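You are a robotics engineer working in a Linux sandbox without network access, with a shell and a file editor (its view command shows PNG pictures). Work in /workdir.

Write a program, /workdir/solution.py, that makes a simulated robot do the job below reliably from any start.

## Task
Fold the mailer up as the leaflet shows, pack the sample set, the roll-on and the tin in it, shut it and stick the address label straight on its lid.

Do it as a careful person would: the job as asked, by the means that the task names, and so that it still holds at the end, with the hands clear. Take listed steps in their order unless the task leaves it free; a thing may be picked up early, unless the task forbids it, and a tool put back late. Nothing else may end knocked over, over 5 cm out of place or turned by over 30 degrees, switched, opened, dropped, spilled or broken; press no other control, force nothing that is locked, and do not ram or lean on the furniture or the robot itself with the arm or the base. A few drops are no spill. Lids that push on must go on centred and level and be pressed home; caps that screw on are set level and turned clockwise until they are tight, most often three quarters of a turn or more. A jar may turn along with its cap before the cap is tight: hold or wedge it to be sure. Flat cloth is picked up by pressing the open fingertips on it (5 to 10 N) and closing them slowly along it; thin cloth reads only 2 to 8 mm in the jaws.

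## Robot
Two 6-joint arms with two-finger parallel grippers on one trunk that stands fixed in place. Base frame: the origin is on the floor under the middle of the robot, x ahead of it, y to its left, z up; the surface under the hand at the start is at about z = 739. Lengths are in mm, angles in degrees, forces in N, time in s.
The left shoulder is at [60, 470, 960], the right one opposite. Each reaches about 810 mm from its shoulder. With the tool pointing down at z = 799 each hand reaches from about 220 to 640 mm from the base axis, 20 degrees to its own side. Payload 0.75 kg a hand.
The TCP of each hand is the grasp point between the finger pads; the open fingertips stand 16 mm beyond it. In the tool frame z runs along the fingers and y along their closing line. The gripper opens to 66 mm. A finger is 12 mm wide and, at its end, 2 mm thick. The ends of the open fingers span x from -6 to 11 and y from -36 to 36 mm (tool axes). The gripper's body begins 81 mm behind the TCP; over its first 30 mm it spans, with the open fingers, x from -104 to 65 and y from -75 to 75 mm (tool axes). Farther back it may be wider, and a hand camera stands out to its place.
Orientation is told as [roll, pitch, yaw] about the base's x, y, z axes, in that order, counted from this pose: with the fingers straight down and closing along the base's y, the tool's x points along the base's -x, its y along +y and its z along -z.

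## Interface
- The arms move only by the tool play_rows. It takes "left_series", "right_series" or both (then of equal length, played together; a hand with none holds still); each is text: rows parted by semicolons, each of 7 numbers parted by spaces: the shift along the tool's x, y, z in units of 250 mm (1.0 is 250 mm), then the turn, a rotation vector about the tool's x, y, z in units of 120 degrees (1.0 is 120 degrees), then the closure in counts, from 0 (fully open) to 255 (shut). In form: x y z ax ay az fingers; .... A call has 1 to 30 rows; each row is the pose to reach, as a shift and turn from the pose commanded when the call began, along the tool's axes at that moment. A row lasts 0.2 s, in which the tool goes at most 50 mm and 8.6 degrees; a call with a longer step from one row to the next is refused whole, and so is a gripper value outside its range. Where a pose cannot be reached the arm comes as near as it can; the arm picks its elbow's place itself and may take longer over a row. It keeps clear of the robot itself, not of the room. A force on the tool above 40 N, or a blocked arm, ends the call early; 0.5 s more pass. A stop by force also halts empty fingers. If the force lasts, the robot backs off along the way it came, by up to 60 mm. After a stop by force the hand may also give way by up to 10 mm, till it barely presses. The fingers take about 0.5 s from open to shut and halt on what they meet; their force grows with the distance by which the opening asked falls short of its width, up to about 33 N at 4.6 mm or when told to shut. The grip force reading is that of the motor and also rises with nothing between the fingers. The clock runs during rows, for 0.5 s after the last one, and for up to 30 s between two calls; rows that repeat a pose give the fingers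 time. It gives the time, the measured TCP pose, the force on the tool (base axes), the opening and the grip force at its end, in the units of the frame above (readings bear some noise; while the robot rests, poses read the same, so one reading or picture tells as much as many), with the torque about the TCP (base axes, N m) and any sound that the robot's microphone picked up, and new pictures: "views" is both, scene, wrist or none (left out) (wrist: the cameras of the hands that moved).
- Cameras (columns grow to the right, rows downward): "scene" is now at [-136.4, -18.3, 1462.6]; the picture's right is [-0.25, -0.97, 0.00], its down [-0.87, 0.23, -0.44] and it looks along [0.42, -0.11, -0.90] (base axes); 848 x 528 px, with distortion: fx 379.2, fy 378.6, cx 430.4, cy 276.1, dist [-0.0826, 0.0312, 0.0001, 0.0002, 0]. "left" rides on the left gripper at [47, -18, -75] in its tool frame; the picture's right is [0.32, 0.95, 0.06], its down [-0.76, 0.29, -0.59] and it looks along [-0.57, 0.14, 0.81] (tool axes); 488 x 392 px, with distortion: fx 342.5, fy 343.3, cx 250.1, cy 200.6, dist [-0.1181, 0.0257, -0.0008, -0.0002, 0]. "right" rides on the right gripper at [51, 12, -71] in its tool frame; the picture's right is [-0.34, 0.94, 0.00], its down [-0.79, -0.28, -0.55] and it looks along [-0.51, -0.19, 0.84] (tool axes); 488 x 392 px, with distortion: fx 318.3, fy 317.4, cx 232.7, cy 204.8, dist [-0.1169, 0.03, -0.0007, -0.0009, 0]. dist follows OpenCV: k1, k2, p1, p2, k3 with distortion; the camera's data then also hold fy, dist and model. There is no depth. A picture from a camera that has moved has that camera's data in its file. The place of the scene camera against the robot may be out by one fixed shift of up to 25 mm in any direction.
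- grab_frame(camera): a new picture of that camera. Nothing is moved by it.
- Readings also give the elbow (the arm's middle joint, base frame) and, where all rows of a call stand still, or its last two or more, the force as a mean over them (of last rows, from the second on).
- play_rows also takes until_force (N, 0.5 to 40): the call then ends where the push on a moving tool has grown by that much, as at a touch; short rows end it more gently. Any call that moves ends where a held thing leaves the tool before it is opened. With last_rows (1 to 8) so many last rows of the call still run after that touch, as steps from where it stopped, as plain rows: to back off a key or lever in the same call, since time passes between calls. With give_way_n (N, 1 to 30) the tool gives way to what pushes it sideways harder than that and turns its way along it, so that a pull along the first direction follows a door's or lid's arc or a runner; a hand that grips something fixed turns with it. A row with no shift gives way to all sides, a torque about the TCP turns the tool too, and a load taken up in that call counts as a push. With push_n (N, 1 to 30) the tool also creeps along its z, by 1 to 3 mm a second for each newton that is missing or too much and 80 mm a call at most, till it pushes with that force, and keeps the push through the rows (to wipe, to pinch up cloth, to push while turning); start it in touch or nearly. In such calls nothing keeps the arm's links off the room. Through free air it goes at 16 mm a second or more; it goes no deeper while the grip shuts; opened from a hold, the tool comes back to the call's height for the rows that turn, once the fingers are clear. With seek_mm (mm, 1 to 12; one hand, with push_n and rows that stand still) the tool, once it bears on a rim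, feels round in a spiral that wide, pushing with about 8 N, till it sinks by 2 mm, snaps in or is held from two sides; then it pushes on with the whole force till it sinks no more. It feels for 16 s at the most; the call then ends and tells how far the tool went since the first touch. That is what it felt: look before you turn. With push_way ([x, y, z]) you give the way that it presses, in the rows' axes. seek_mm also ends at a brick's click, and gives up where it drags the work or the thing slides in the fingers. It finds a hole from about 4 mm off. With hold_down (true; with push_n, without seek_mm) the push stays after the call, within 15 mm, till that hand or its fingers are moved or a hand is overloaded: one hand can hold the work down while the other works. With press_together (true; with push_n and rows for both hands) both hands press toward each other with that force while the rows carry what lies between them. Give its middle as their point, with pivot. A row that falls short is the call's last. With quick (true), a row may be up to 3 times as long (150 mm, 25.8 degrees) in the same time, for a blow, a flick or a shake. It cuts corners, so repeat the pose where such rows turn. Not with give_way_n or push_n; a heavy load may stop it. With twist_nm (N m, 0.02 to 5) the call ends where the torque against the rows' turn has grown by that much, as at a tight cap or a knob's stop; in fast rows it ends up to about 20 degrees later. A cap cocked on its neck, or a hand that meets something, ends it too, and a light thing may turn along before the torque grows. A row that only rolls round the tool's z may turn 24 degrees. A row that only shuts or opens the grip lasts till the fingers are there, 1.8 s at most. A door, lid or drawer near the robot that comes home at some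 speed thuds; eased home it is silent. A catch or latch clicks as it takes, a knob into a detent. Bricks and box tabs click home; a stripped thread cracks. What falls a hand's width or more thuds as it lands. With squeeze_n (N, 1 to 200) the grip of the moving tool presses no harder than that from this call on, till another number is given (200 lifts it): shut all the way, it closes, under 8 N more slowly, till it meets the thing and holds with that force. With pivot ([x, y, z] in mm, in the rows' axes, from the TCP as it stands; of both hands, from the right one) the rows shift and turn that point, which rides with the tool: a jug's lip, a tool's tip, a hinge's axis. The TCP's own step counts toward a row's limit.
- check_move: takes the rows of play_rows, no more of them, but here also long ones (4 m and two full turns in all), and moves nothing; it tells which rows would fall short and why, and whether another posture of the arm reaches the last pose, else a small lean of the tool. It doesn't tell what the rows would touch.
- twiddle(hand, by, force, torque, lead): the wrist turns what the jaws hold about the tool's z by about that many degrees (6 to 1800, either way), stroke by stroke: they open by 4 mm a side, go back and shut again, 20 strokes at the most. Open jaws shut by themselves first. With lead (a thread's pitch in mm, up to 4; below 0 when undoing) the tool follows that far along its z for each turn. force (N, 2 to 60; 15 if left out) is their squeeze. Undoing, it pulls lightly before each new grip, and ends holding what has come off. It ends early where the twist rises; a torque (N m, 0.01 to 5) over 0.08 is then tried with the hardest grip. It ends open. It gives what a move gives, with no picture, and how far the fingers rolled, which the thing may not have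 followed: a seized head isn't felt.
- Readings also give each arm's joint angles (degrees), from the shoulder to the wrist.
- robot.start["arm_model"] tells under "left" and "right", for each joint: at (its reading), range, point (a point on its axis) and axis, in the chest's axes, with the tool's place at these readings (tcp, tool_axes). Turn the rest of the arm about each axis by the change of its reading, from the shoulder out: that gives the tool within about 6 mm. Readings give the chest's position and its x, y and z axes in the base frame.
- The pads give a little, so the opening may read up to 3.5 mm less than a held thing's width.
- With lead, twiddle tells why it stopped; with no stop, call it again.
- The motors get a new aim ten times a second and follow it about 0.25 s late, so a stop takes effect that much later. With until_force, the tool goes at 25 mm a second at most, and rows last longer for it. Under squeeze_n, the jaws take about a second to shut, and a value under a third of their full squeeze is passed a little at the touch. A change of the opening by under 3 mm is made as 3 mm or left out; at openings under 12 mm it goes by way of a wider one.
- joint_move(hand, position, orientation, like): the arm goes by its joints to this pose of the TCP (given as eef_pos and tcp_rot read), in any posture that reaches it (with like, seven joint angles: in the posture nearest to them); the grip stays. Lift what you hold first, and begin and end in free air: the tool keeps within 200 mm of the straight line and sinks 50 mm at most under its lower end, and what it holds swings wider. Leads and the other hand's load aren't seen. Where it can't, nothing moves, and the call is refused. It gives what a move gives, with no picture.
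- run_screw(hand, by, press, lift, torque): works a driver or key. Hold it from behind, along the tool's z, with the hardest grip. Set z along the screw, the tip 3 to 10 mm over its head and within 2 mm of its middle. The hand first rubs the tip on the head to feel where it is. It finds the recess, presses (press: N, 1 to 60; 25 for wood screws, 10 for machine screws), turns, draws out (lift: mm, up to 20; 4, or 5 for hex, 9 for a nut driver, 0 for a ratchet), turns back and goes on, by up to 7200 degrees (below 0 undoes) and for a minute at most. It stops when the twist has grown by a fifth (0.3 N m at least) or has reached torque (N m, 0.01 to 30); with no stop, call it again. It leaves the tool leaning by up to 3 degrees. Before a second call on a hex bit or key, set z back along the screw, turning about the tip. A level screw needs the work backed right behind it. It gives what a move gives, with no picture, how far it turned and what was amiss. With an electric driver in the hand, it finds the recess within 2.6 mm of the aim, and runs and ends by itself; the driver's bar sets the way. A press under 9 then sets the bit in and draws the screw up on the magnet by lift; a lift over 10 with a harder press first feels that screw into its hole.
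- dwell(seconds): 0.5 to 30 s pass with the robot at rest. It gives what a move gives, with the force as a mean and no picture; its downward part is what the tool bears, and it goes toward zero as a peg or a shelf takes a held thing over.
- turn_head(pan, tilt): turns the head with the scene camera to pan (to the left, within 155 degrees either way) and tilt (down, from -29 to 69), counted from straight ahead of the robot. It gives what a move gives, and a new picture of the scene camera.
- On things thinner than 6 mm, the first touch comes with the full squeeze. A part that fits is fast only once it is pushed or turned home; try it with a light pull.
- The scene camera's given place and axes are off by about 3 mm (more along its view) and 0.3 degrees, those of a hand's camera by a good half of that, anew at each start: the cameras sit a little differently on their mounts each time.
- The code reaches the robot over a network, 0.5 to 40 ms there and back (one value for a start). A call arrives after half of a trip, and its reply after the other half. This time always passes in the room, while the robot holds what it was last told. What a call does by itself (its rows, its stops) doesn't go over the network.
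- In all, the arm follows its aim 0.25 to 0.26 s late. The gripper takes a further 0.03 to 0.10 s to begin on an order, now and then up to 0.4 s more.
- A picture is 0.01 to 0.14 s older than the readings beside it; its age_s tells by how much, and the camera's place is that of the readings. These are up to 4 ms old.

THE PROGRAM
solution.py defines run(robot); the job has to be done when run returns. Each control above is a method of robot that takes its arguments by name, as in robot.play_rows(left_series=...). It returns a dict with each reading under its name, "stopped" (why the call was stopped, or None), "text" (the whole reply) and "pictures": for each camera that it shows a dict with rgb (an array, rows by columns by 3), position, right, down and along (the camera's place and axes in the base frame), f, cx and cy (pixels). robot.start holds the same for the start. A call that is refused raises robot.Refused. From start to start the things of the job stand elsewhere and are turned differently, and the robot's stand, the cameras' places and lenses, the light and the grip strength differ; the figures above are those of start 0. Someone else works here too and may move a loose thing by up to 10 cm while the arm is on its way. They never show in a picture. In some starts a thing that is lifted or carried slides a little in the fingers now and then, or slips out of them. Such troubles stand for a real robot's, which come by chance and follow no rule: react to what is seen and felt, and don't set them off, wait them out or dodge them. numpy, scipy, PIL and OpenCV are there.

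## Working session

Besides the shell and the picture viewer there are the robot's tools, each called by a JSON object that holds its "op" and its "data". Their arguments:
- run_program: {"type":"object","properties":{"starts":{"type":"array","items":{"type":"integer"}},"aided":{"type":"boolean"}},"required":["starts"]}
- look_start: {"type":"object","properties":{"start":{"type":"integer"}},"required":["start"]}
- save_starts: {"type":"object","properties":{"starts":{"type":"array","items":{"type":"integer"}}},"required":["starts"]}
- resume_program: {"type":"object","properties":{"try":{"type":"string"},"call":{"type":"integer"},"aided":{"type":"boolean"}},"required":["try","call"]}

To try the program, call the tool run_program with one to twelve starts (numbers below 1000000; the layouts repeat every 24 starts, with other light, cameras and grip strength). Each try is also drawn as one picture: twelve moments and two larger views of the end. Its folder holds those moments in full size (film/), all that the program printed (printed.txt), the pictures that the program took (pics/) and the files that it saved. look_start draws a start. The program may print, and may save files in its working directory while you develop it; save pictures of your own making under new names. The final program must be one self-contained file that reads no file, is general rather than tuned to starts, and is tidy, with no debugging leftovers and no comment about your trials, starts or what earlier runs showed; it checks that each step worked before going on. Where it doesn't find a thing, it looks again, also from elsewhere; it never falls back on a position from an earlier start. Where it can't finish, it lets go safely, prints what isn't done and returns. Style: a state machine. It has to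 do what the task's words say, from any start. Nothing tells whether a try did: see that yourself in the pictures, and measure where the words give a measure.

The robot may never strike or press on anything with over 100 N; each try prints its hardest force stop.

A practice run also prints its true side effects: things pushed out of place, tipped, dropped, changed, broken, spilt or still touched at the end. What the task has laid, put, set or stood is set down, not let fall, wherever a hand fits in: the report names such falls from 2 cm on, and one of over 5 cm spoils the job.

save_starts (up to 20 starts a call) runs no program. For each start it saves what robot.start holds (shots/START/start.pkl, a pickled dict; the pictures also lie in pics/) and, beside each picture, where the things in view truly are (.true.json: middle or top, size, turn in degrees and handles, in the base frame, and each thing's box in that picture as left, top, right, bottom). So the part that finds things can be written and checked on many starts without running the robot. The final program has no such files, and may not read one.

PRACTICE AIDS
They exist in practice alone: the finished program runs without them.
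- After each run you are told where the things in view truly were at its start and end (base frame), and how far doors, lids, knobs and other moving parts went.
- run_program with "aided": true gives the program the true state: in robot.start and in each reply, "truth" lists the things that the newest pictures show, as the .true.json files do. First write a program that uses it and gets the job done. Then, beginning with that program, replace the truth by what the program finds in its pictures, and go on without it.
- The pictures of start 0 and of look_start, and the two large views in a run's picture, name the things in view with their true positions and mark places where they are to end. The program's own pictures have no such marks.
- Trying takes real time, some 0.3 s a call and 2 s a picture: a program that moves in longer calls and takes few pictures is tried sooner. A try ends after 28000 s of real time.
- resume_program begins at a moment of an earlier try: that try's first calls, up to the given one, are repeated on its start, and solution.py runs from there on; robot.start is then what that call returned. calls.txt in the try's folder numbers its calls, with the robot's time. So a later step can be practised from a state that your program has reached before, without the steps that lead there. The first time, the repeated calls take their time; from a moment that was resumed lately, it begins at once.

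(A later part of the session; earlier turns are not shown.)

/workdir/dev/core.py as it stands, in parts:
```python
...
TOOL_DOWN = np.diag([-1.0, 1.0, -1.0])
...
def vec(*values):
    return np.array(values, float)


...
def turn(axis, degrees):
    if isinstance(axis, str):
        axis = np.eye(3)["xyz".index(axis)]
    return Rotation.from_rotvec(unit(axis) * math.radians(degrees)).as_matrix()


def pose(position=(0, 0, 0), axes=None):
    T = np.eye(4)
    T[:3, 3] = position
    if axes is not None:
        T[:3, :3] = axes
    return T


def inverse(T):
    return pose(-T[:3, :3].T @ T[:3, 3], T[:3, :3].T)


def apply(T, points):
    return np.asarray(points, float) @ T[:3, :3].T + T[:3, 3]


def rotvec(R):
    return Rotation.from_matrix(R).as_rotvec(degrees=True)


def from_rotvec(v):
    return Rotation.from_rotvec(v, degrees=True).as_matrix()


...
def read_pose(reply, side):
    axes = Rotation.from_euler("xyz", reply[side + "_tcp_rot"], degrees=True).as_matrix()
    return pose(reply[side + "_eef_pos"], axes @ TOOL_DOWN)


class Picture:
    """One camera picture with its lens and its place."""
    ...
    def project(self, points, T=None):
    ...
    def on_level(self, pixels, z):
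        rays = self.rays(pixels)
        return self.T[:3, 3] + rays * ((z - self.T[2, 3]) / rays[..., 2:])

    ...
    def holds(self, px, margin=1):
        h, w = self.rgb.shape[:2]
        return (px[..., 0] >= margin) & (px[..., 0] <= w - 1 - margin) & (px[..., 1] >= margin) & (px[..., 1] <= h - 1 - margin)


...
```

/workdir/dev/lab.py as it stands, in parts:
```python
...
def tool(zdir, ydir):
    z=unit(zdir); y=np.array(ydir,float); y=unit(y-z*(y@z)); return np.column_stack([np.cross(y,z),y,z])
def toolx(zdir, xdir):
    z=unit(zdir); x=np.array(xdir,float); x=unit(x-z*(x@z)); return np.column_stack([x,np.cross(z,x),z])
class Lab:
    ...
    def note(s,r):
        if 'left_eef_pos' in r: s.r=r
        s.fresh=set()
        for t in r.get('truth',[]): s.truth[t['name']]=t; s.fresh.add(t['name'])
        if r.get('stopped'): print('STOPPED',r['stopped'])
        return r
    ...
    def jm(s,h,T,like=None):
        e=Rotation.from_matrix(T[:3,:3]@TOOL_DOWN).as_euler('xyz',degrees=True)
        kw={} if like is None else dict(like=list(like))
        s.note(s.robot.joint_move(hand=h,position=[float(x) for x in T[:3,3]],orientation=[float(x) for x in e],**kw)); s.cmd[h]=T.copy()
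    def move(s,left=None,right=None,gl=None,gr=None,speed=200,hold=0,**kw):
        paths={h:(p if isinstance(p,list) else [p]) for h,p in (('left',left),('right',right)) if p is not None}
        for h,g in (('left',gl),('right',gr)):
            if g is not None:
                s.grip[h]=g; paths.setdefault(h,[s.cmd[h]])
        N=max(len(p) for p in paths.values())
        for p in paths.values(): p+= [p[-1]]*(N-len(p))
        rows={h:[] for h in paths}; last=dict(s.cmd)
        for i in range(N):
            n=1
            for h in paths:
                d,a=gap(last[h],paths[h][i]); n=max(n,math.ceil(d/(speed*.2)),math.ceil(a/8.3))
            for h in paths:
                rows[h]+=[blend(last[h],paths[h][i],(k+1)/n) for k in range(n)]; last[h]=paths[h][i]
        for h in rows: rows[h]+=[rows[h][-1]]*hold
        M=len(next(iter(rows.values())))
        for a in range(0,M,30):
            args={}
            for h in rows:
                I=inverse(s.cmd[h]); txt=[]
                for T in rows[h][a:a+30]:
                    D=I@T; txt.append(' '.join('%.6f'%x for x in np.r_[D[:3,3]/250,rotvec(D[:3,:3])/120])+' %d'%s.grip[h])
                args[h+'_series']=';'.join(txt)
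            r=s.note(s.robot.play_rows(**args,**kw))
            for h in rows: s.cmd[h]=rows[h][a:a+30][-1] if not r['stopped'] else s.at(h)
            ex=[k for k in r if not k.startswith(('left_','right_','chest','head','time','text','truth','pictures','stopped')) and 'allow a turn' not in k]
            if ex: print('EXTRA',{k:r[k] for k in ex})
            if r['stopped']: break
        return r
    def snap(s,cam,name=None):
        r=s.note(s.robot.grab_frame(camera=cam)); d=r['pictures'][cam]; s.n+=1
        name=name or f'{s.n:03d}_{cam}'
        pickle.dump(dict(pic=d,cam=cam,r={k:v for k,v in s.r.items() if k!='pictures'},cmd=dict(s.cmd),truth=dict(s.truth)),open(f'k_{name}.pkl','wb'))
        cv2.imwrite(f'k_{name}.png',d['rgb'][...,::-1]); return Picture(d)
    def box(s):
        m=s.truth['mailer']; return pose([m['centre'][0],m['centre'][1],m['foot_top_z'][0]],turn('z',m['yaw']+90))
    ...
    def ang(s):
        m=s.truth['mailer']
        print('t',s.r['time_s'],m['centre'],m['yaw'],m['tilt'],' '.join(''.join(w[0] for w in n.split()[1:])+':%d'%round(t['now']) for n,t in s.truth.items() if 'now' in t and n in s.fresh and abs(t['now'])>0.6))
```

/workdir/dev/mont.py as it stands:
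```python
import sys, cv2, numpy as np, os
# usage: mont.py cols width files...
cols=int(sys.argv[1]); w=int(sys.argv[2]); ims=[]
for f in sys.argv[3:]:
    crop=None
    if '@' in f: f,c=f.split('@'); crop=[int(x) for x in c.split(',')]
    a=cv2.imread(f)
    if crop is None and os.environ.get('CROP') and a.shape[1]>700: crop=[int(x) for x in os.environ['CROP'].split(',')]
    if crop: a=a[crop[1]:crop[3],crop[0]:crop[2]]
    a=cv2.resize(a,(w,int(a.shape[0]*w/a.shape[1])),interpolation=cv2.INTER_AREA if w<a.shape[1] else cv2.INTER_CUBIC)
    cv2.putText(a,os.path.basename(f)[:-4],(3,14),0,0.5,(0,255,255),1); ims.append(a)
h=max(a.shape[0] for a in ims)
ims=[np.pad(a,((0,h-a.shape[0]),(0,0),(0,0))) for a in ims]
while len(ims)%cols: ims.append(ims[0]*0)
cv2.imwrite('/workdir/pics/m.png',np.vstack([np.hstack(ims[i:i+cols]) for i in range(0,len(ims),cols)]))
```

View /workdir/pics/m.png

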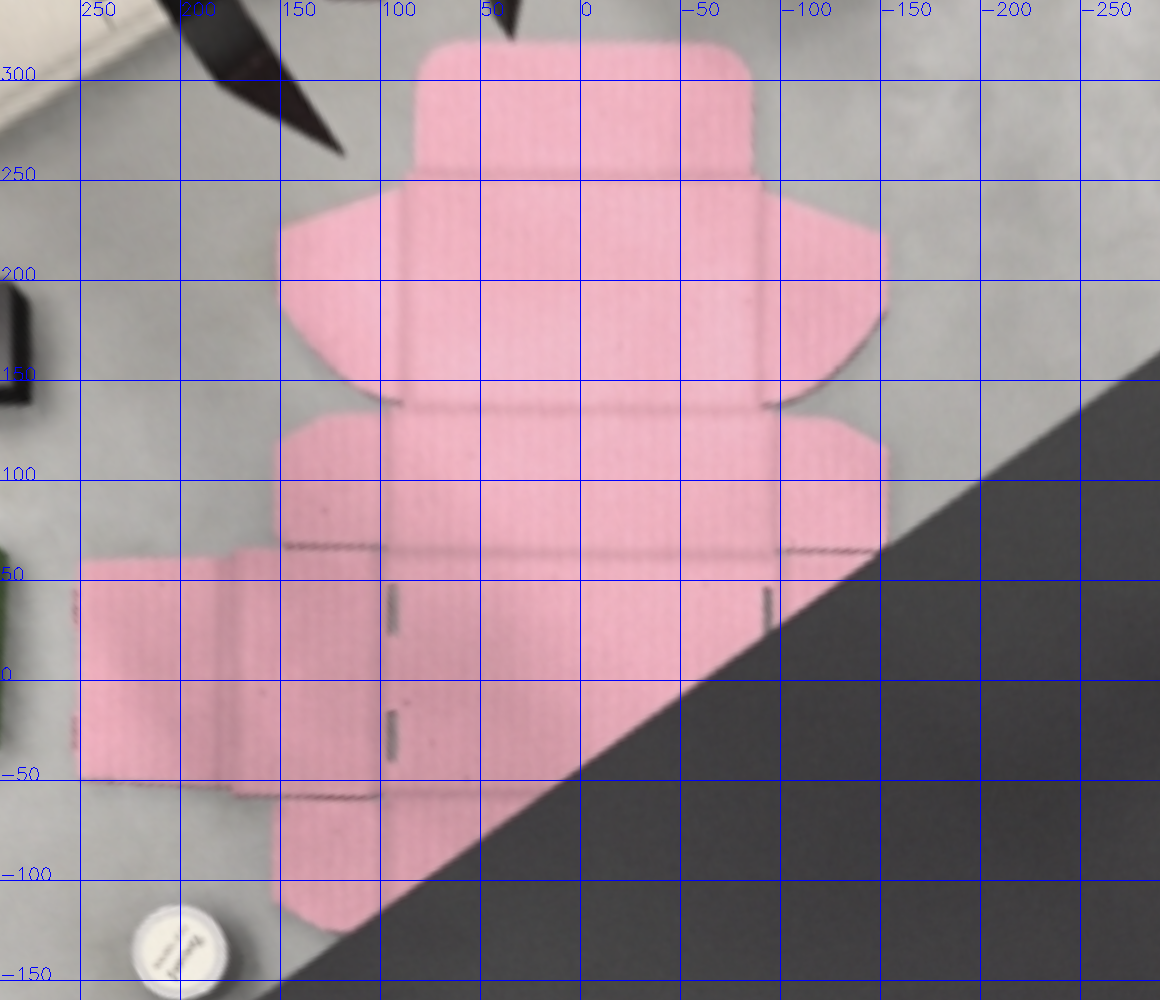

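```bash
cd /workdir/dev && cat > blank.py <<'E'
from core import *
from scipy.ndimage import map_coordinates
CARD = 3.0
HALF_OUTLINE = [(308.3, 0), (308.3, 64), (306.9, 71), (303, 77), (297, 81), (290, 82.4), (244.3, 82.4), (237, 87),
                (215, 148.3), (181, 148.3), (166, 139), (153, 128), (143, 116), (135, 101), (131.5, 87), (128, 95), (127, 123),
                (112, 150), (61.5, 150), (60.3, 152), (60.3, 169), (55.8, 170), (54, 246), (-54, 246), (-55.8, 170), (-60.3, 169), (-60.3, 152),
                (-61.5, 150), (-112, 150), (-127, 123), (-128, 95), (-129.8, 94), (-129.8, 12), (-123, 0)]
OUTLINE = np.array(HALF_OUTLINE + [(u, -v) for u, v in HALF_OUTLINE[-2:0:-1]], float)
def pinkness(rgb):
    a=cv2.GaussianBlur(rgb.astype(np.float32),(0,0),0.8)
    return (a[...,0]-a[...,1])/(a[...,0]+a[...,1]+30)
def samples(step=5):
    P=[];N=[];I=[]
    for i,(a,b) in enumerate(zip(OUTLINE,np.roll(OUTLINE,-1,0))):
        L=np.linalg.norm(b-a)
        if L<6: continue
        n=max(1,int(L/step)); d=(b-a)/L
        for k in range(n): P.append(a+(b-a)*(k+.5)/n); N.append([d[1],-d[0]]); I.append(i)
    return np.array(P),np.array(N),np.array(I)
def lines(step=6):
    P=[];N=[]
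    segs=[((u,-80),(u,80)) for u in (-58.8,58.8,129.8,244.3)]
    for s in (1,-1): segs+=[((-15,s*98.3),(15,s*98.3)),((66,s*95),(122,s*95)),((-66,s*95),(-122,s*95)),((140,s*87),(230,s*87)),((22,s*91.5),(41,s*91.5)),((-22,s*91.5),(-41,s*91.5))]
    I=[]
    for i,(a,b) in enumerate(np.array(segs,float)):
        L=np.linalg.norm(b-a); n=max(1,int(L/step)); d=(b-a)/L
        for k in range(n): P.append(a+(b-a)*(k+.5)/n); N.append([d[1],-d[0]]); I.append(100+i)
    return np.array(P),np.array(N),np.array(I)
def nudge(T,x): return T@pose(x[:3],from_rotvec(x[3:]))
def fit_cam(p,C,dbg=None,coarse=45):
    """C: camera pose in the blank frame (guess)."""
    pk=pinkness(p.rgb); g=cv2.GaussianBlur(p.rgb.astype(np.float32).mean(2),(0,0),0.8)
    dark=cv2.dilate(cv2.morphologyEx((g<60).astype(np.uint8),cv2.MORPH_OPEN,np.ones((7,7))),np.ones((9,9)))>0
    v=pk[~dark]; hi=np.percentile(v,97); lo=min(np.percentile(v,10),hi-.1); th=(hi+lo)/2
    m=np.where(dark,0,np.where(pk>th,1,-1)).astype(np.float32)
    P,N,I=samples(); h,w=pk.shape
    if coarse:
        best=(-1e9,)
        for roll in (-4.5,-3,-1.5,0,1.5,3,4.5):
          for rx in (-4,0,4):
           for ry in (-4,0,4):
            C2=nudge(C,vec(0,0,0,rx,ry,roll))
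            yy,xx=np.mgrid[-16:h+16:4,-16:w+16:4]; q=Picture.__new__(Picture); q.__dict__=dict(p.__dict__); q.T=C2
            pts=q.on_level(np.stack([xx,yy],-1),3); M=np.zeros((1000,1000),np.uint8); cv2.fillPoly(M,[(OUTLINE+500).round().astype(np.int32)],1)
            t=cv2.remap(M,(pts[...,0]+500).astype(np.float32),(pts[...,1]+500).astype(np.float32),0).astype(np.float32)*2-1
            sc=cv2.matchTemplate(t,m[::4,::4].copy(),cv2.TM_CCORR); _,mx,_,(ix,iy)=cv2.minMaxLoc(sc)
            if mx>best[0]: best=(mx,nudge(C2,vec(0,0,0,-np.degrees((iy*4-16)/p.K[0,0]),np.degrees((ix*4-16)/p.K[0,0]),0)))
        C=best[1]
    P2,N2,I2=lines()
    for R in (14,10,6,4,3):
        obs=[]
        for kind,(PP,NN,II) in enumerate(((P,N,I),(P2,N2,I2))):
            facing=((C[:2,3]-PP)*NN).sum(1)>0
            X=np.column_stack([PP,np.where(facing&(kind==0),1.5,3.0)]); a=p.project(X,C)
            t=p.project(X+np.column_stack([-NN[:,1],NN[:,0],0*NN[:,0]]),C)-a; n=np.column_stack([t[:,1],-t[:,0]]); n/=np.linalg.norm(n,axis=1)[:,None]+1e-9
            o=p.project(X+np.column_stack([NN,0*NN[:,0]]),C)-a; n*=np.sign((o*n).sum(1))[:,None]
            s=np.arange(-R,R+.1,.25); q=a[:,None]+n[:,None]*s[None,:,None]
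            at=lambda im,d:map_coordinates(im,[(q+n[:,None]*d)[...,1],(q+n[:,None]*d)[...,0]],order=1,mode='nearest')
            if kind==0: sc=(at(pk,-1)-at(pk,1))/(hi-lo)/.25
            else:
                wd=np.maximum(4*np.linalg.norm(o,axis=1),2)[:,None,None]; gg=cv2.GaussianBlur(g,(0,0),max(.5,float(np.median(wd))/3))
                sc=((at(gg,-wd)+at(gg,wd))/2/at(gg,0)-1)/.03
            k=sc.argmax(1); ok=(sc.max(1)>1)&(k>0)&(k<len(s)-1); e=q[np.arange(len(k)),k]
            ok&=p.holds(e,4)&(map_coordinates(dark.astype(float),[e[:,1],e[:,0]],order=0)<.5)&(apply(inverse(C),X)[:,2]>30)
            obs.append((X[ok],e[ok],n[ok],II[ok],np.linalg.norm(o,axis=1)[ok]))
        X,e,n,ii,sca=[np.concatenate(z) for z in zip(*obs)]
        f=lambda x:np.r_[((p.project(X,nudge(C,x))-e)*n).sum(1),x[:3]/15,x[3:]/5]
        r=least_squares(f,np.zeros(6),loss='cauchy',f_scale=R/5); C=nudge(C,r.x)
    if dbg is not None:
        im=p.rgb[...,::-1].copy()
        for q in p.project(np.column_stack([P,0*P[:,0]+3]),C): cv2.circle(im,tuple(int(round(v)) for v in np.clip(q,-999,999)),1,(255,0,0),-1)
        for q in e: cv2.circle(im,tuple(int(round(v)) for v in q),1,(0,255,0),-1)
        cv2.imwrite(dbg,im)
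    return C,(ii,-r.fun[:-6]/sca,X,e,n)
E
cat > t3.py <<'E'
from lab import *
from blank import *
import glob,json
np.set_printoptions(suppress=True,precision=1,linewidth=200)
R=[]
for f in sorted(glob.glob('../runs/003_start0/k_*.pkl')):
    d=pickle.load(open(f,'rb')); p=Picture(d['pic']); B=pose([309,-64,739.3],turn('z',-14))
    C,(ii,res,*_)=fit_cam(p,inverse(B)@p.T,'../pics/d_'+f[-13:-4].split('/')[-1].strip('k_')+'.png')
    if d['cam']=='scene': D=B@C; print('scene',D[:3,3]-p.T[:3,3],rotvec(D[:3,:3]@p.T[:3,:3].T),len(ii)); continue
    h=d['cam']; T=read_pose(d['r'],h); Tt=B@C@inverse(p.T)@T
    print(h,'true-read',Tt[:3,3]-T[:3,3],rotvec(Tt[:3,:3]@T[:3,:3].T),'tool frame',(inverse(T)@Tt)[:3,3],rotvec(T[:3,:3].T@Tt[:3,:3]),len(ii),np.median(abs(res)).round(2),np.delete(d['r'][h+'_joint angles'],2))
    R.append((ii,res))
ii,res=[np.concatenate(z) for z in zip(*R)]
print([(int(i),tuple(OUTLINE[i].tolist()) if i<100 else '',round(float(np.median(res[ii==i])),1)) for i in np.unique(ii) if abs(np.median(res[ii==i]))>.4])
E
python3 t3.py; python3 mont.py 4 330 ../pics/d_*.png
```

```text
scene [  7.1  -8.4 -14.4] [0.1 0.1 0.1] 410
left true-read [ 5.8 14.1  3.9] [-1.8  2.4  0.2] tool frame [-5.8 14.2 -3.7] [ 1.8  2.4 -0.2] 113 0.27 [50.3 39.  44.5  0.  98.  50.1]
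left true-read [2.8 5.3 5. ] [-0.8  2.1  0.6] tool frame [-2.8  5.4 -4.9] [ 0.8  2.1 -0.5] 138 0.22 [52.6 48.7 45.4  0.  87.  52.6]
left true-read [-3.6  1.6  2.4] [-0.3  0.6  0.1] tool frame [-0.9  3.6 -2.6] [-0.6  0.3 -0.2] 156 0.3 [ 48.   27.6  76.5  12.2  66.  133.1]
left true-read [-3.2  2.9  5.8] [-0.1  0.6  0.2] tool frame [ 0.4  3.3 -6.4] [-0.4  0.1 -0.4] 110 0.2 [ 47.5  34.1  87.5  32.7  40.3 115. ]
left true-read [-1.6  0.2  1.9] [-0.8  1.1  0.9] tool frame [-0.5  1.4 -2.1] [-0.8 -0.  -1.3] 169 0.28 [ 48.1  27.1  89.5  12.2  40.1 174.9]
left true-read [0.5 1.2 3.1] [-0.9  1.3  0.9] tool frame [ 1.3 -0.6 -3. ] [ 0.   1.  -1.5] 153 0.34 [ 30.2  24.  116.   72.7  45.5  47.3]
scene [  6.8  -9.  -13.8] [0.2 0.1 0.1] 411
right true-read [ 3.2 -8.9 -0.5] [-2.2  1.2  1.7] tool frame [-3.2 -9.   0.6] [ 2.2  1.2 -1.7] 255 0.42 [44.1 23.6 70.1 -0.1 87.6 43.7]
right true-read [ 2.2 -6.2  3.8] [-2.2  0.8  2. ] tool frame [-2.2 -6.2 -3.8] [ 2.2  0.8 -2. ] 220 0.37 [47.3 33.4 72.5 -0.1 74.8 47.1]
right true-read [ 1.7 -2.3 -1.9] [-2.3  0.2  3.4] tool frame [-2.7  1.7  1.2] [ 1.1 -2.4 -3.1] 197 0.28 [ 40.7  16.8  93.1  14.   61.8 124.2]
right true-read [-2.2 -2.2  2.1] [-2.  -0.   3.6] tool frame [-0.8 -2.2 -3. ] [ 1.8 -2.  -3.1] 139 0.21 [ 40.3  25.6 102.8  39.1  38.  101.3]
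right true-read [ 1.5 -2.9 -2.8] [-2.2  0.2  2.7] tool frame [-1.4  3.6  1.8] [-0.6 -2.  -2.8] 258 0.33 [ 40.9  16.5 103.1  13.4  38.4 174.8]
right true-read [-3.8  5.7  3.2] [-0.1 -0.8  2.7] tool frame [ 6.6 -3.   2.1] [ 1.5  0.  -2.4] 161 0.23 [ 20.3  14.2 129.   73.3  46.2  45. ]
scene [  7.5  -6.5 -13.7] [-0.   0.2  0. ] 412
[(0, (308.3, 0.0), 0.7), (2, (306.9, 71.0), -1.7), (3, (303.0, 77.0), -1.6), (4, (297.0, 81.0), -0.6), (6, (244.3, 82.4), 2.6), (12, (143.0, 116.0), 0.5), (14, (131.5, 87.0), 1.0), (15, (128.0, 95.0), -0.5), (32, (-129.8, 12.0), -1.7), (33, (-123.0, 0.0), -2.3), (34, (-129.8, -12.0), 0.4), (38, (-112.0, -150.0), 0.5), (40, (-60.3, -152.0), 0.6), (42, (-55.8, -170.0), 0.6), (51, (128.0, -95.0), 1.1), (52, (131.5, -87.0), 0.5), (53, (135.0, -101.0), 0.6), (56, (166.0, -139.0), 0.7), (57, (181.0, -148.3), 1.2), (58, (215.0, -148.3), 1.0), (59, (237.0, -87.0), 3.3), (60, (244.3, -82.4), 0.6), (61, (290.0, -82.4), -0.4), (62, (297.0, -81.0), -1.3), (63, (303.0, -77.0), -1.6), (64, (306.9, -71.0), -1.4), (103, '', -0.7), (104, '', 1.2), (112, '', 0.9)]
```

View /workdir/pics/m.png

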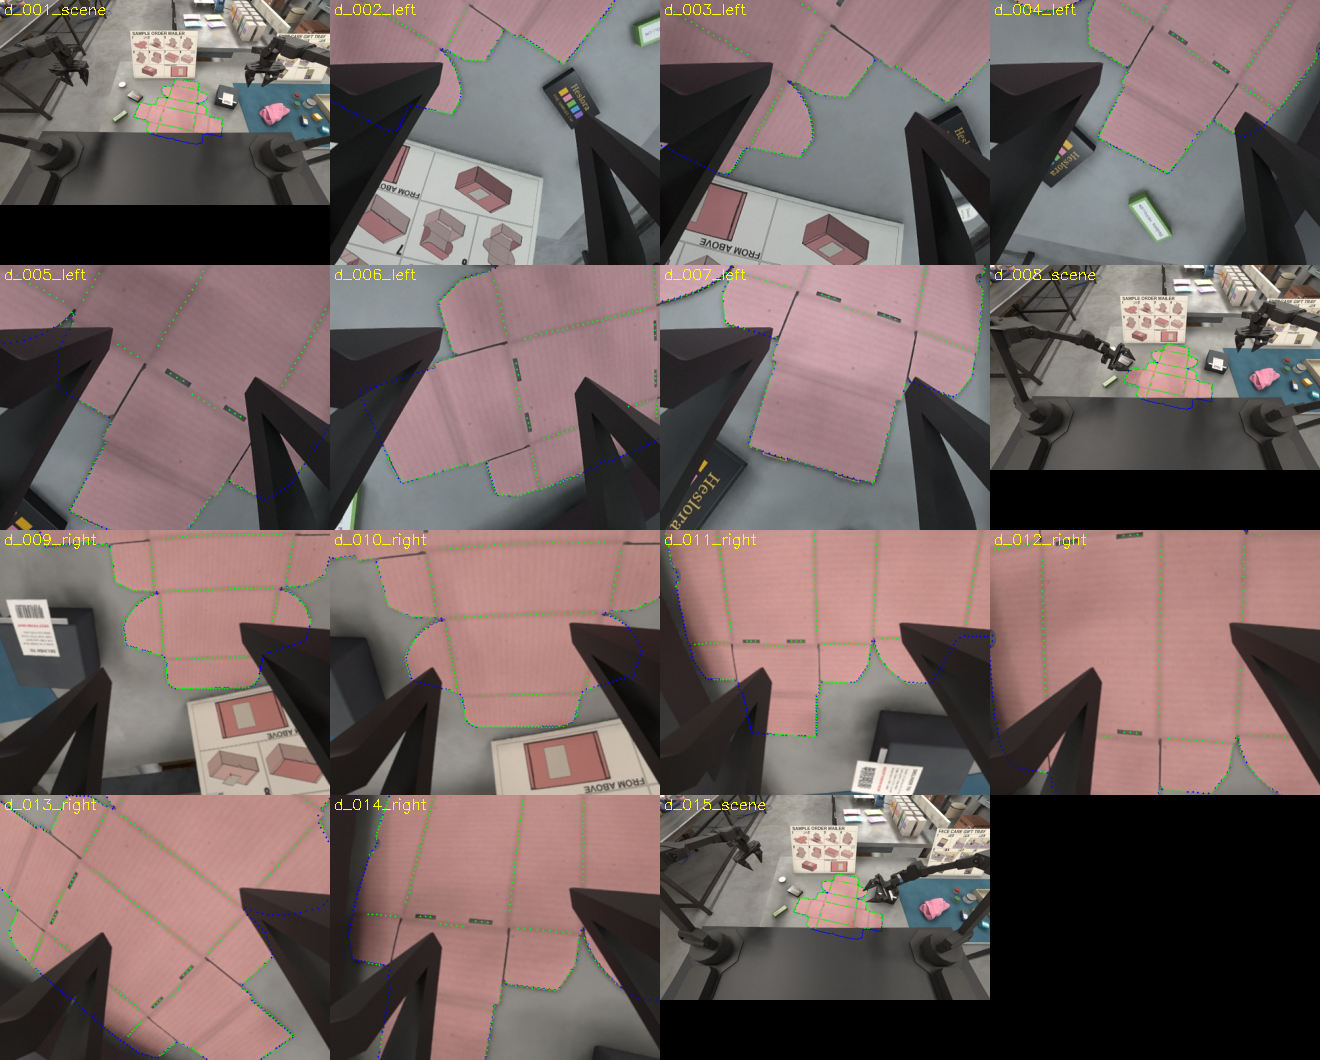

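```bash
cd /workdir && rm -rf q && cat > solution.py <<'E'
import sys, traceback
sys.path.insert(0,'/workdir/dev')
def run(robot):
    env={'robot':robot}
    out=open('out.txt','w',buffering=1); old=sys.stdout; sys.stdout=out
    src=open('/workdir/dev/exp.py').read(); open('exp.py','w').write(src)
    try: exec(compile('from lab import *;np.set_printoptions(suppress=True,precision=2,linewidth=200)\n'+src,'exp','exec'),env)
    except Exception: traceback.print_exc(file=out)
    sys.stdout=old
E
cp solution.py dev/loader.py
cat > dev/exp.py <<'E'
L=Lab(robot)
L.note(robot.turn_head(pan=0,tilt=55))
B=L.box()
L.jm('right',pose([340,-300,1050],TOOL_DOWN)); L.jm('left',pose([340,300,1050],TOOL_DOWN))
# left hand shown to the scene camera, side on
al=vec(.574,0,-.819); c=vec(-113,-8,1461)+al*300
L.jm('left',pose([340,100,1150],toolx((0,-1,0),(0,0,-1))))
L.move(left=pose(c+vec(0,-80,0),toolx((0,-1,0),al))); L.st('left'); L.snap('scene')
L.move(gl=255,hold=3); L.snap('scene')
L.move(left=L.cmd['left']@pose(axes=turn('z',90))); L.st('left'); L.snap('scene')
L.move(left=pose([340,200,1150],toolx((0,-1,0),(0,0,-1))))
L.jm('left',pose([340,300,1000],TOOL_DOWN),like=[30,10,0,90,0,80,30])
def P(u,v,z,R): return B@pose((u,v,z),R)@pose((0,0,-16))
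Rr=tool((0,.5,-1),(0,1,0)); Rl=tool((0,-.8,-1),(0,1,0))
L.move(right=P(0,-30,100,Rr),left=P(0,265,100,Rl),gr=255)
L.move(right=P(0,-30,20,Rr),left=P(0,265,25,Rl)); L.st('right'); L.st('left')
for z in (10,5,0,-5,-10):
    L.move(right=P(0,-30,z,Rr),left=P(0,265,max(z,-3),Rl)); L.st('right'); L.st('left')
L.snap('left')
for v in (255,250,245,240,235,230):
    L.move(left=P(0,v,-3,Rl)); L.st('left')
L.snap('left'); L.ang()
for v,z in ((230,5),(228,15),(222,25),(205,30),(180,35),(150,45),(120,55),(98,55)):
    L.move(left=P(0,v,z,Rl),speed=60); L.st('left'); L.snap('scene'); L.ang()
L.move(left=P(0,200,55,Rl),speed=60); L.snap('scene'); L.ang()
L.note(robot.dwell(seconds=5)); L.ang()
E
```

```text
(no output)
```

{"op": "run_program", "data": {"starts": [0], "aided": true}}

```text
start 0: the program ran to its end; ended at 46 s after 46 calls; force stops 1, the hardest at 40 N; side effects: the hand isn't clear of wj mailer; picture: runs/004_start0/film.png
truly, at the start (base frame, mm): mailer middle [309.0, -64.0, 741.0], turned -104.0 degrees; sample set middle [464.0, 198.0, 747.0], turned 57.0 degrees; mailer inside top [313.0, -65.0, 742.0], turned -104.0 degrees; roll-on middle [317.0, 266.0, 748.0], turned -45.0 degrees; tin middle [563.0, 298.0, 747.0], turned 45.0 degrees; address label middle [395.0, -345.0, 815.0], turned -109.0 degrees; mailer left inner wall middle [359.0, 141.0, 741.0], turned to 0.0 degrees (shut 90.0, open 0.0); mailer left wall top middle [350.0, 104.0, 741.0], turned to 0.0 degrees (shut 90.0, open 0.0); mailer back wall middle [401.0, -86.0, 741.0], turned to -0.0 degrees (shut 90.0, open 0.0); mailer right back ear middle [370.0, -204.0, 741.0], turned to 0.0 degrees (shut 90.0, open 0.0); mailer right outer wall middle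 [277.0, -194.0, 741.0], turned to -0.0 degrees (shut 90.0, open 0.0); mailer left outer wall middle [341.0, 66.0, 741.0], turned to -0.0 degrees (shut 90.0, open 0.0); mailer right wall top middle [268.0, -232.0, 741.0], turned to 0.0 degrees (shut 90.0, open 0.0); mailer front wall middle [217.0, -41.0, 741.0], turned to 0.0 degrees (shut 90.0, open 0.0); mailer lid middle [491.0, -108.0, 741.0], turned to -0.0 degrees (shut 90.0, open 0.0); mailer left back ear middle [428.0, 32.0, 741.0], turned to 0.0 degrees (shut 90.0, open 0.0)
truly, at the end (base frame, mm): mailer middle [307.0, -76.0, 741.0], turned -102.0 degrees; sample set middle [464.0, 198.0, 747.0], turned 57.0 degrees; mailer inside top [311.0, -77.0, 742.0], turned -102.0 degrees; roll-on middle [317.0, 266.0, 748.0], turned -45.0 degrees; address label middle [395.0, -345.0, 815.0], turned -109.0 degrees; mailer left inner wall middle [350.0, 131.0, 741.0], turned to 0.0 degrees (shut 90.0, open 0.0); mailer left wall top middle [342.0, 94.0, 741.0], turned to 0.0 degrees (shut 90.0, open 0.0); mailer front wall middle [215.0, -57.0, 741.0], turned to 0.0 degrees (shut 90.0, open 0.0); mailer back wall middle [400.0, -95.0, 741.0], turned to -0.0 degrees (shut 90.0, open 0.0); mailer left outer wall middle [334.0, 56.0, 741.0], turned to -0.0 degrees (shut 90.0, open 0.0); mailer right outer wall middle [281.0, -207.0, 741.0], turned to -0.0 degrees (shut 90.0, open 0.0); mailer right back ear middle [374.0, -213.0, 741.0], turned to 0.0 degrees (shut 90.0, open 0.0); mailer left back ear middle [423.0, 25.0, 741.0], turned to 0.0 degrees (shut 90.0, open 0.0); mailer right wall top middle [273.0, -245.0, 741.0], turned to 0.0 degrees (shut 90.0, open 0.0); mailer left front ear middle [240.0, 62.0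, 741.0], turned to 0.0 degrees (shut 90.0, open 0.0); mailer lid middle [491.0, -113.0, 741.0], turned to 0.0 degrees (shut 90.0, open 0.0)
truly, parts that move: mailer left inner wall turns from 90 (shut) to 0 (open) degrees: 0 at the start, 0 to 0 on the way, 0 at the end; mailer left wall top turns from 90 (shut) to 0 (open) degrees: 0 at the start, 0 to 0 on the way, 0 at the end; mailer back wall turns from 90 (shut) to 0 (open) degrees: -0 at the start, -0 to -0 on the way, -0 at the end; mailer right back ear turns from 90 (shut) to 0 (open) degrees: 0 at the start, 0 to 0 on the way, 0 at the end; mailer right outer wall turns from 90 (shut) to 0 (open) degrees: -0 at the start, -0 to -0 on the way, -0 at the end; mailer left outer wall turns from 90 (shut) to 0 (open) degrees: -0 at the start, -0 to -0 on the way, -0 at the end; mailer right wall top turns from 90 (shut) to 0 (open) degrees: 0 at the start, 0 to 0 on the way, 0 at the end; mailer front wall turns from 90 (shut) to 0 (open) degrees: 0 at the start, 0 to 0 on the way, 0 at the end
solution.py:7: UserWarning: Gimbal lock detected. Setting third angle to zero since it is not possible to uniquely determine all angles.
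  try: exec(compile('from lab import *;np.set_printoptions(suppress=True,precision=2,linewidth=200)\n'+src,'exp','exec'),env)
```

```bash
cd /workdir && cat > dev/last <<'E'
#!/bin/sh
ls -d /workdir/runs/* | sort -V | tail -${1:-1}
E
chmod +x dev/last; D=$(dev/last); cat $D/out.txt; python3 dev/mont.py 2 800 $D/k_00[1-3]_scene.png $D/k_005_left.png
```

```text
EXTRA {'left hand out of reach, approached as far as the arm can': 'row 9 (row 9: joint 6 at its end (1 is at the shoulder); short by 40.0 mm and 4.0 degrees)'}
left at [  94.5  -67.2 1197.4] err [ 35.3  20.8 -17.9] [ 2.1  4.3 -0.6] F [0.3, 5.6, -1.6] op 66.0 q [84, -3, 104, 143, 11, -175]
EXTRA {'left hand out of reach, approached as far as the arm can': 'row 2 (row 2: joint 6 at its end (1 is at the shoulder); short by 2.0 mm and 8.0 degrees)'}
left at [  92.9  -67.8 1198.6] err [ 33.7  20.2 -16.7] [ 3.3 85.7  0.9] F [-0.7, 4.6, -1.2] op 0.0 q [84, -3, 103, 134, 11, -174]
EXTRA {'left hand out of reach, approached as far as the arm can': "row 15 (row 15: the arm would meet the robot's body; short by 12.0 mm and 4.0 degrees)"}
right at [ 301.1 -102.6  769.7] err [ 1.1 -2.5 -3.6] [-0.4  0.3 -0.2] F [2.0, 0.8, 1.6] op 0.0 q [52, 28, 119, 48, 14, 22]
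left at [370.1 203.2 774.2] err [-5.4  0.4 -2.3] [ 0.4  0.4 -0.3] F [-0.4, -1.0, 1.9] op 0.0 q [23, 32, 115, 60, 45, -40]
right at [ 300.3 -103.3  757.9] err [ 0.3 -3.2 -5.4] [-0.4  0.5 -0.6] F [-0.4, -0.6, 3.0] op 0.0 q [52, 29, 119, 53, 13, 16]
left at [367.7 204.4 756.9] err [-7.8  1.6 -4.6] [ 0.5  0.9 -0.2] F [-2.5, 1.4, 3.4] op 0.0 q [23, 35, 115, 62, 44, -43]
right at [ 301.1 -101.8  757.6] err [ 1.1 -1.7 -0.7] [ 0.   0.3 -0.5] F [-0.7, -2.7, 8.4] op 0.0 q [52, 30, 119, 56, 13, 14]
left at [367.  204.7 751.5] err [-8.5  1.9 -5. ] [ 0.6  1.1 -0.1] F [-3.4, 1.4, 2.7] op 0.0 q [23, 36, 115, 63, 44, -43]
right at [ 301.9 -101.   757. ] err [ 1.9 -0.9  3.7] [ 0.4  0.1 -0.6] F [-3.5, -8.7, 17.7] op 0.0 q [52, 30, 119, 58, 12, 11]
left at [366.8 204.9 750.1] err [-8.7  2.1 -1.4] [ 0.1  1.1 -0.3] F [-9.4, 6.7, 15.0] op 0.0 q [23, 36, 115, 64, 44, -44]
right at [302.7 -99.6 756.7] err [2.7 0.5 8.4] [ 0.8 -0.1 -0.6] F [-4.6, -10.2, 23.2] op 0.0 q [52, 30, 119, 61, 12, 8]
left at [366.9 205.  749.9] err [-8.6  2.2  1.4] [-0.2  1.2 -0.4] F [-10.2, 9.5, 19.4] op 0.0 q [23, 36, 115, 64, 44, -45]
right at [303.9 -97.1 756.6] err [ 3.9  3.  13.3] [ 1.4 -0.5 -0.6] F [-6.0, -9.5, 24.8] op 0.0 q [52, 30, 119, 65, 12, 5]
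left at [367.  205.  749.9] err [-8.5  2.2  1.4] [-0.2  1.2 -0.4] F [-11.6, 8.6, 19.8] op 0.0 q [23, 36, 115, 64, 44, -45]
left at [367.1 204.8 749.8] err [-6.  11.7  1.3] [-0.1  1.3 -0.2] F [-12.0, 17.3, 23.7] op 0.0 q [23, 36, 115, 64, 44, -45]
left at [367.3 204.4 749.9] err [-4.6 16.1  1.4] [-0.2  1.5  0.2] F [-12.1, 19.6, 26.2] op 0.0 q [23, 36, 115, 64, 44, -44]
STOPPED stopped in row 1 (left hand): the force on the tool passed its limit at 40 N (the readings are from after the stop); the commanded pose is now the measured one
EXTRA {'stops so far': '1, the hardest at 40 N'}
left at [367.4 203.9 750.5] err [0. 0. 0.] [0. 0. 0.] F [-0.2, -0.9, 1.6] op 0.0 q [23, 36, 115, 64, 44, -44]
EXTRA {'stops so far': '1, the hardest at 40 N'}
left at [376.9 191.5 750.4] err [ 7.4 12.9  1.9] [ 0.2 -0.3  1.6] F [-1.8, 7.7, 5.4] op 0.0 q [25, 36, 113, 65, 42, -43]
EXTRA {'stops so far': '1, the hardest at 40 N'}
left at [370.7 179.  750.5] err [2.4 5.3 2. ] [ 0.  -0.1  0.7] F [-5.0, 5.2, 5.4] op 0.0 q [27, 37, 113, 66, 42, -42]
EXTRA {'stops so far': '1, the hardest at 40 N'}
left at [371.5 177.2 750.2] err [4.4 8.3 1.7] [-0.   0.   1.1] F [-5.1, 7.1, 8.1] op 0.0 q [27, 37, 113, 66, 42, -42]
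t 30.4 [308.0, -72.0, 741.0] -102.0 0 
EXTRA {'stops so far': '1, the hardest at 40 N'}
left at [370.2 176.1 750.4] err [ 3.1  7.2 -6.1] [0.4 0.5 1.4] F [0.7, 2.7, -2.7] op 0.0 q [27, 37, 112, 66, 42, -40]
t 31.2 [308.0, -73.0, 741.0] -102.0 0 
EXTRA {'stops so far': '1, the hardest at 40 N'}
left at [366.6 171.  758.7] err [ 0.   4.1 -7.8] [0.5 0.5 0.5] F [1.2, -0.3, -4.3] op 0.0 q [28, 36, 112, 64, 42, -39]
t 31.9 [307.0, -76.0, 741.0] -102.0 0 
EXTRA {'stops so far': '1, the hardest at 40 N'}
left at [363.6 165.8 767.8] err [-1.5  4.7 -8.7] [0.7 0.9 0.5] F [-0.7, -0.2, -3.7] op 0.0 q [29, 34, 112, 63, 42, -36]
t 32.7 [307.0, -76.0, 741.0] -102.0 0 
EXTRA {'stops so far': '1, the hardest at 40 N'}
left at [356.9 150.3 772.8] err [-4.1  5.7 -8.7] [0.8 1.  0.2] F [0.2, 1.1, -3.3] op 0.0 q [31, 34, 112, 63, 42, -33]
t 33.6 [307.0, -76.0, 741.0] -102.0 0 
EXTRA {'stops so far': '1, the hardest at 40 N'}
left at [352.  125.9 778.9] err [-3.   5.5 -7.6] [0.8 0.8 0.2] F [-2.1, 1.3, -1.9] op 0.0 q [35, 34, 110, 62, 41, -29]
t 34.8 [307.0, -76.0, 741.0] -102.0 0 
EXTRA {'stops so far': '1, the hardest at 40 N'}
left at [345.   97.7 787.4] err [-2.7  6.5 -9.1] [1.  0.9 0.2] F [-0.6, 1.4, -3.5] op 0.0 q [39, 34, 107, 61, 40, -24]
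t 35.9 [307.0, -76.0, 741.0] -102.0 0 
EXTRA {'stops so far': '1, the hardest at 40 N'}
left at [339.3  68.3 799.6] err [-1.1  6.2 -6.9] [0.9 0.5 0.2] F [-1.7, 3.2, -1.1] op 0.0 q [42, 34, 103, 59, 40, -17]
t 37.1 [307.0, -76.0, 741.0] -102.0 0 
EXTRA {'stops so far': '1, the hardest at 40 N'}
left at [335.6  45.6 805.5] err [ 0.5  4.8 -1. ] [ 0.5 -0.   0.2] F [-3.6, 4.0, 1.6] op 0.0 q [45, 34, 101, 58, 39, -14]
t 38.1 [307.0, -76.0, 741.0] -102.0 0 
EXTRA {'stops so far': '1, the hardest at 40 N'}
t 40.4 [307.0, -76.0, 741.0] -102.0 0 
t 46.0 [307.0, -76.0, 741.0] -102.0 0 
```

View /workdir/pics/m.png

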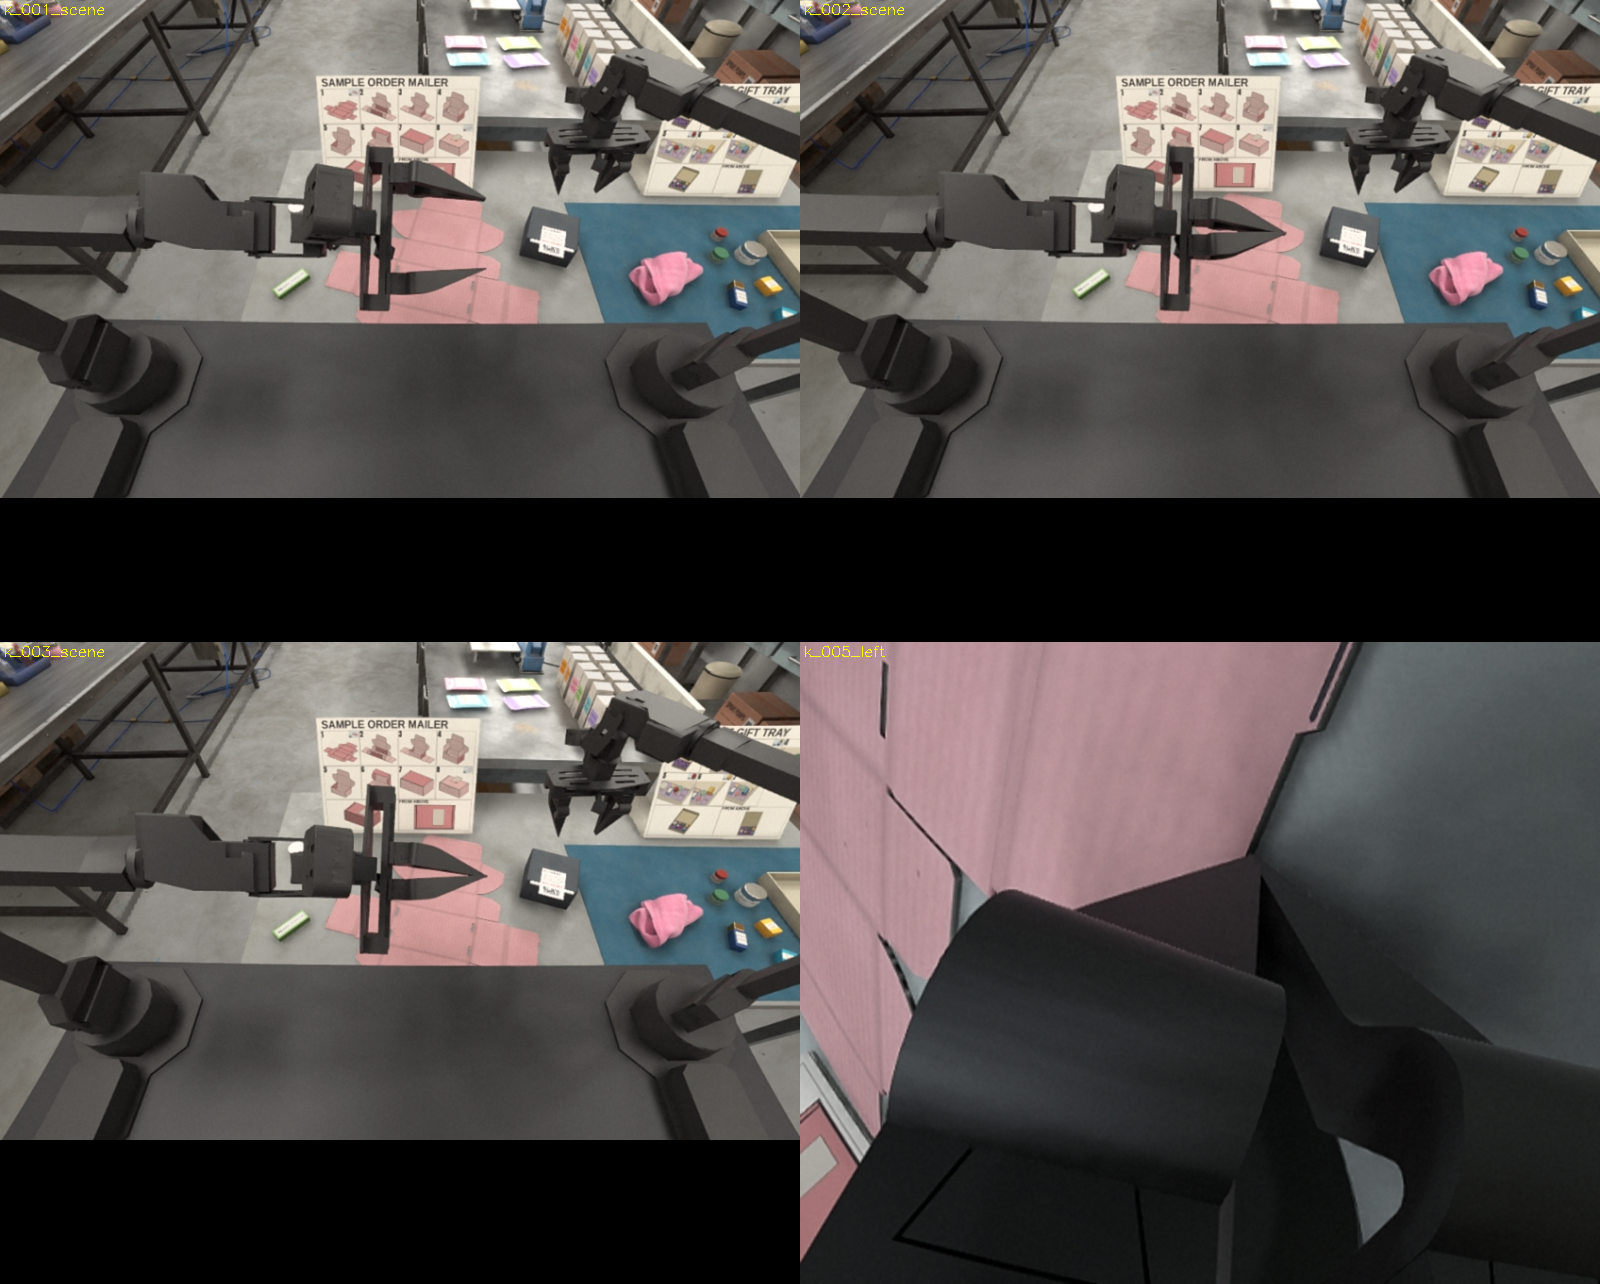

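```bash
cd /workdir && python3 - <<'E'
s=open('dev/lab.py').read()
s=s.replace("'pictures','stopped'))","'pictures','stopped','stops'))")
s=s.replace("""            for h in rows: s.cmd[h]=rows[h][a:a+30][-1] if not r['stopped'] else s.at(h)
""","""            with open('motion.pkl','ab') as f: pickle.dump(dict(before=dict(s.cmd),rows={h:rows[h][a:a+30] for h in rows},r={k:v for k,v in r.items() if k not in('pictures','truth','text')}),f)
            for h in rows: s.cmd[h]=rows[h][a:a+30][-1] if not r['stopped'] else s.at(h)
""")
s+='''
    def tip(s,h,B,off=(0,0,16)):
        I=inverse(B); return '%s tip %s cmd %s F %s'%(h[0],apply(I@s.at(h),off).round(1),apply(I@s.cmd[h],off).round(1),(I[:3,:3]@s.r[h+'_force']).round(0))
    def shift(s,h,d,**kw): return s.move(**{h:pose(d)@s.cmd[h]},**kw)
    def settle(s,h,T,n=2):
        s.move(**{h:T})
        for i in range(n): s.shift(h,T[:3,3]-s.at(h)[:3,3])
    def down(s,h,f=6,step=2):
        f0=None
        for i in range(30):
            s.shift(h,(0,0,-step)); fz=s.r[h+'_force'][2]
            if i==1: f0=fz
            if f0 is not None and fz>min(f0,4)+f: break
'''
open('dev/lab.py','w').write(s)
E
cat > dev/exp.py <<'E'
L=Lab(robot)
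L.note(robot.turn_head(pan=0,tilt=55))
B=L.box(); Bv=lambda *a:B[:3,:3]@vec(*a)
L.jm('right',pose([340,-200,1000],TOOL_DOWN)); L.jm('left',pose([340,300,1000],TOOL_DOWN))
def P(u,v,z,R,off=(0,0,16)): return B@pose((u,v,z),R)@pose(-vec(*off))
Rr=tool((0,.2,-1),(0,1,0))
L.move(right=P(0,-30,100,Rr),gr=255); L.move(right=P(0,-30,15,Rr)); L.down('right',12); print(L.tip('right',B))
o=(2,34,16)
for tilt,push in ((12,6),(12,12),(35,6),(35,12),(55,10)):
    Rl=turn('x',-tilt)@TOOL_DOWN
    B=L.box()
    L.move(left=P(0,256,80,Rl,o)); L.settle('left',P(0,256,8,Rl,o),1); L.down('left',4); L.shift('left',(0,0,3)); print(tilt,L.tip('left',B,o))
    for i in range(12):
        a=L.at('left'); L.shift('left',Bv(0,-3,0)); print(L.tip('left',B,o))
        if i>2 and (inverse(B)@L.at('left'))[1,3]-(inverse(B)@L.cmd['left'])[1,3]>5+push: break
    L.snap('left')
    for i in range(4):
        L.shift('left',Bv(0,0,5),speed=25); print(L.tip('left',B,o)); L.ang()
    L.snap('left'); L.snap('scene'); L.ang()
    if L.truth['mailer left inner wall']['now']+L.truth['mailer left outer wall']['now']>3:
        L.shift('left',Bv(0,-20,0),speed=25); L.ang();L.snap('left')
        Rl=turn('x',-45)@TOOL_DOWN
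        for v,z in ((180,35),(150,45),(120,55),(98,55)):
            L.move(left=P(0,v,z,Rl,o),speed=60); print(L.tip('left',B,o)); L.snap('scene'); L.ang()
        L.move(left=P(0,250,155,Rl,o),speed=60); L.snap('scene'); L.ang()
        L.note(robot.dwell(seconds=5)); L.ang()
        break
L.shift('right',(0,0,100))
robot.turn_head(pan=150,tilt=-20)
E
```

```text
(no output)
```

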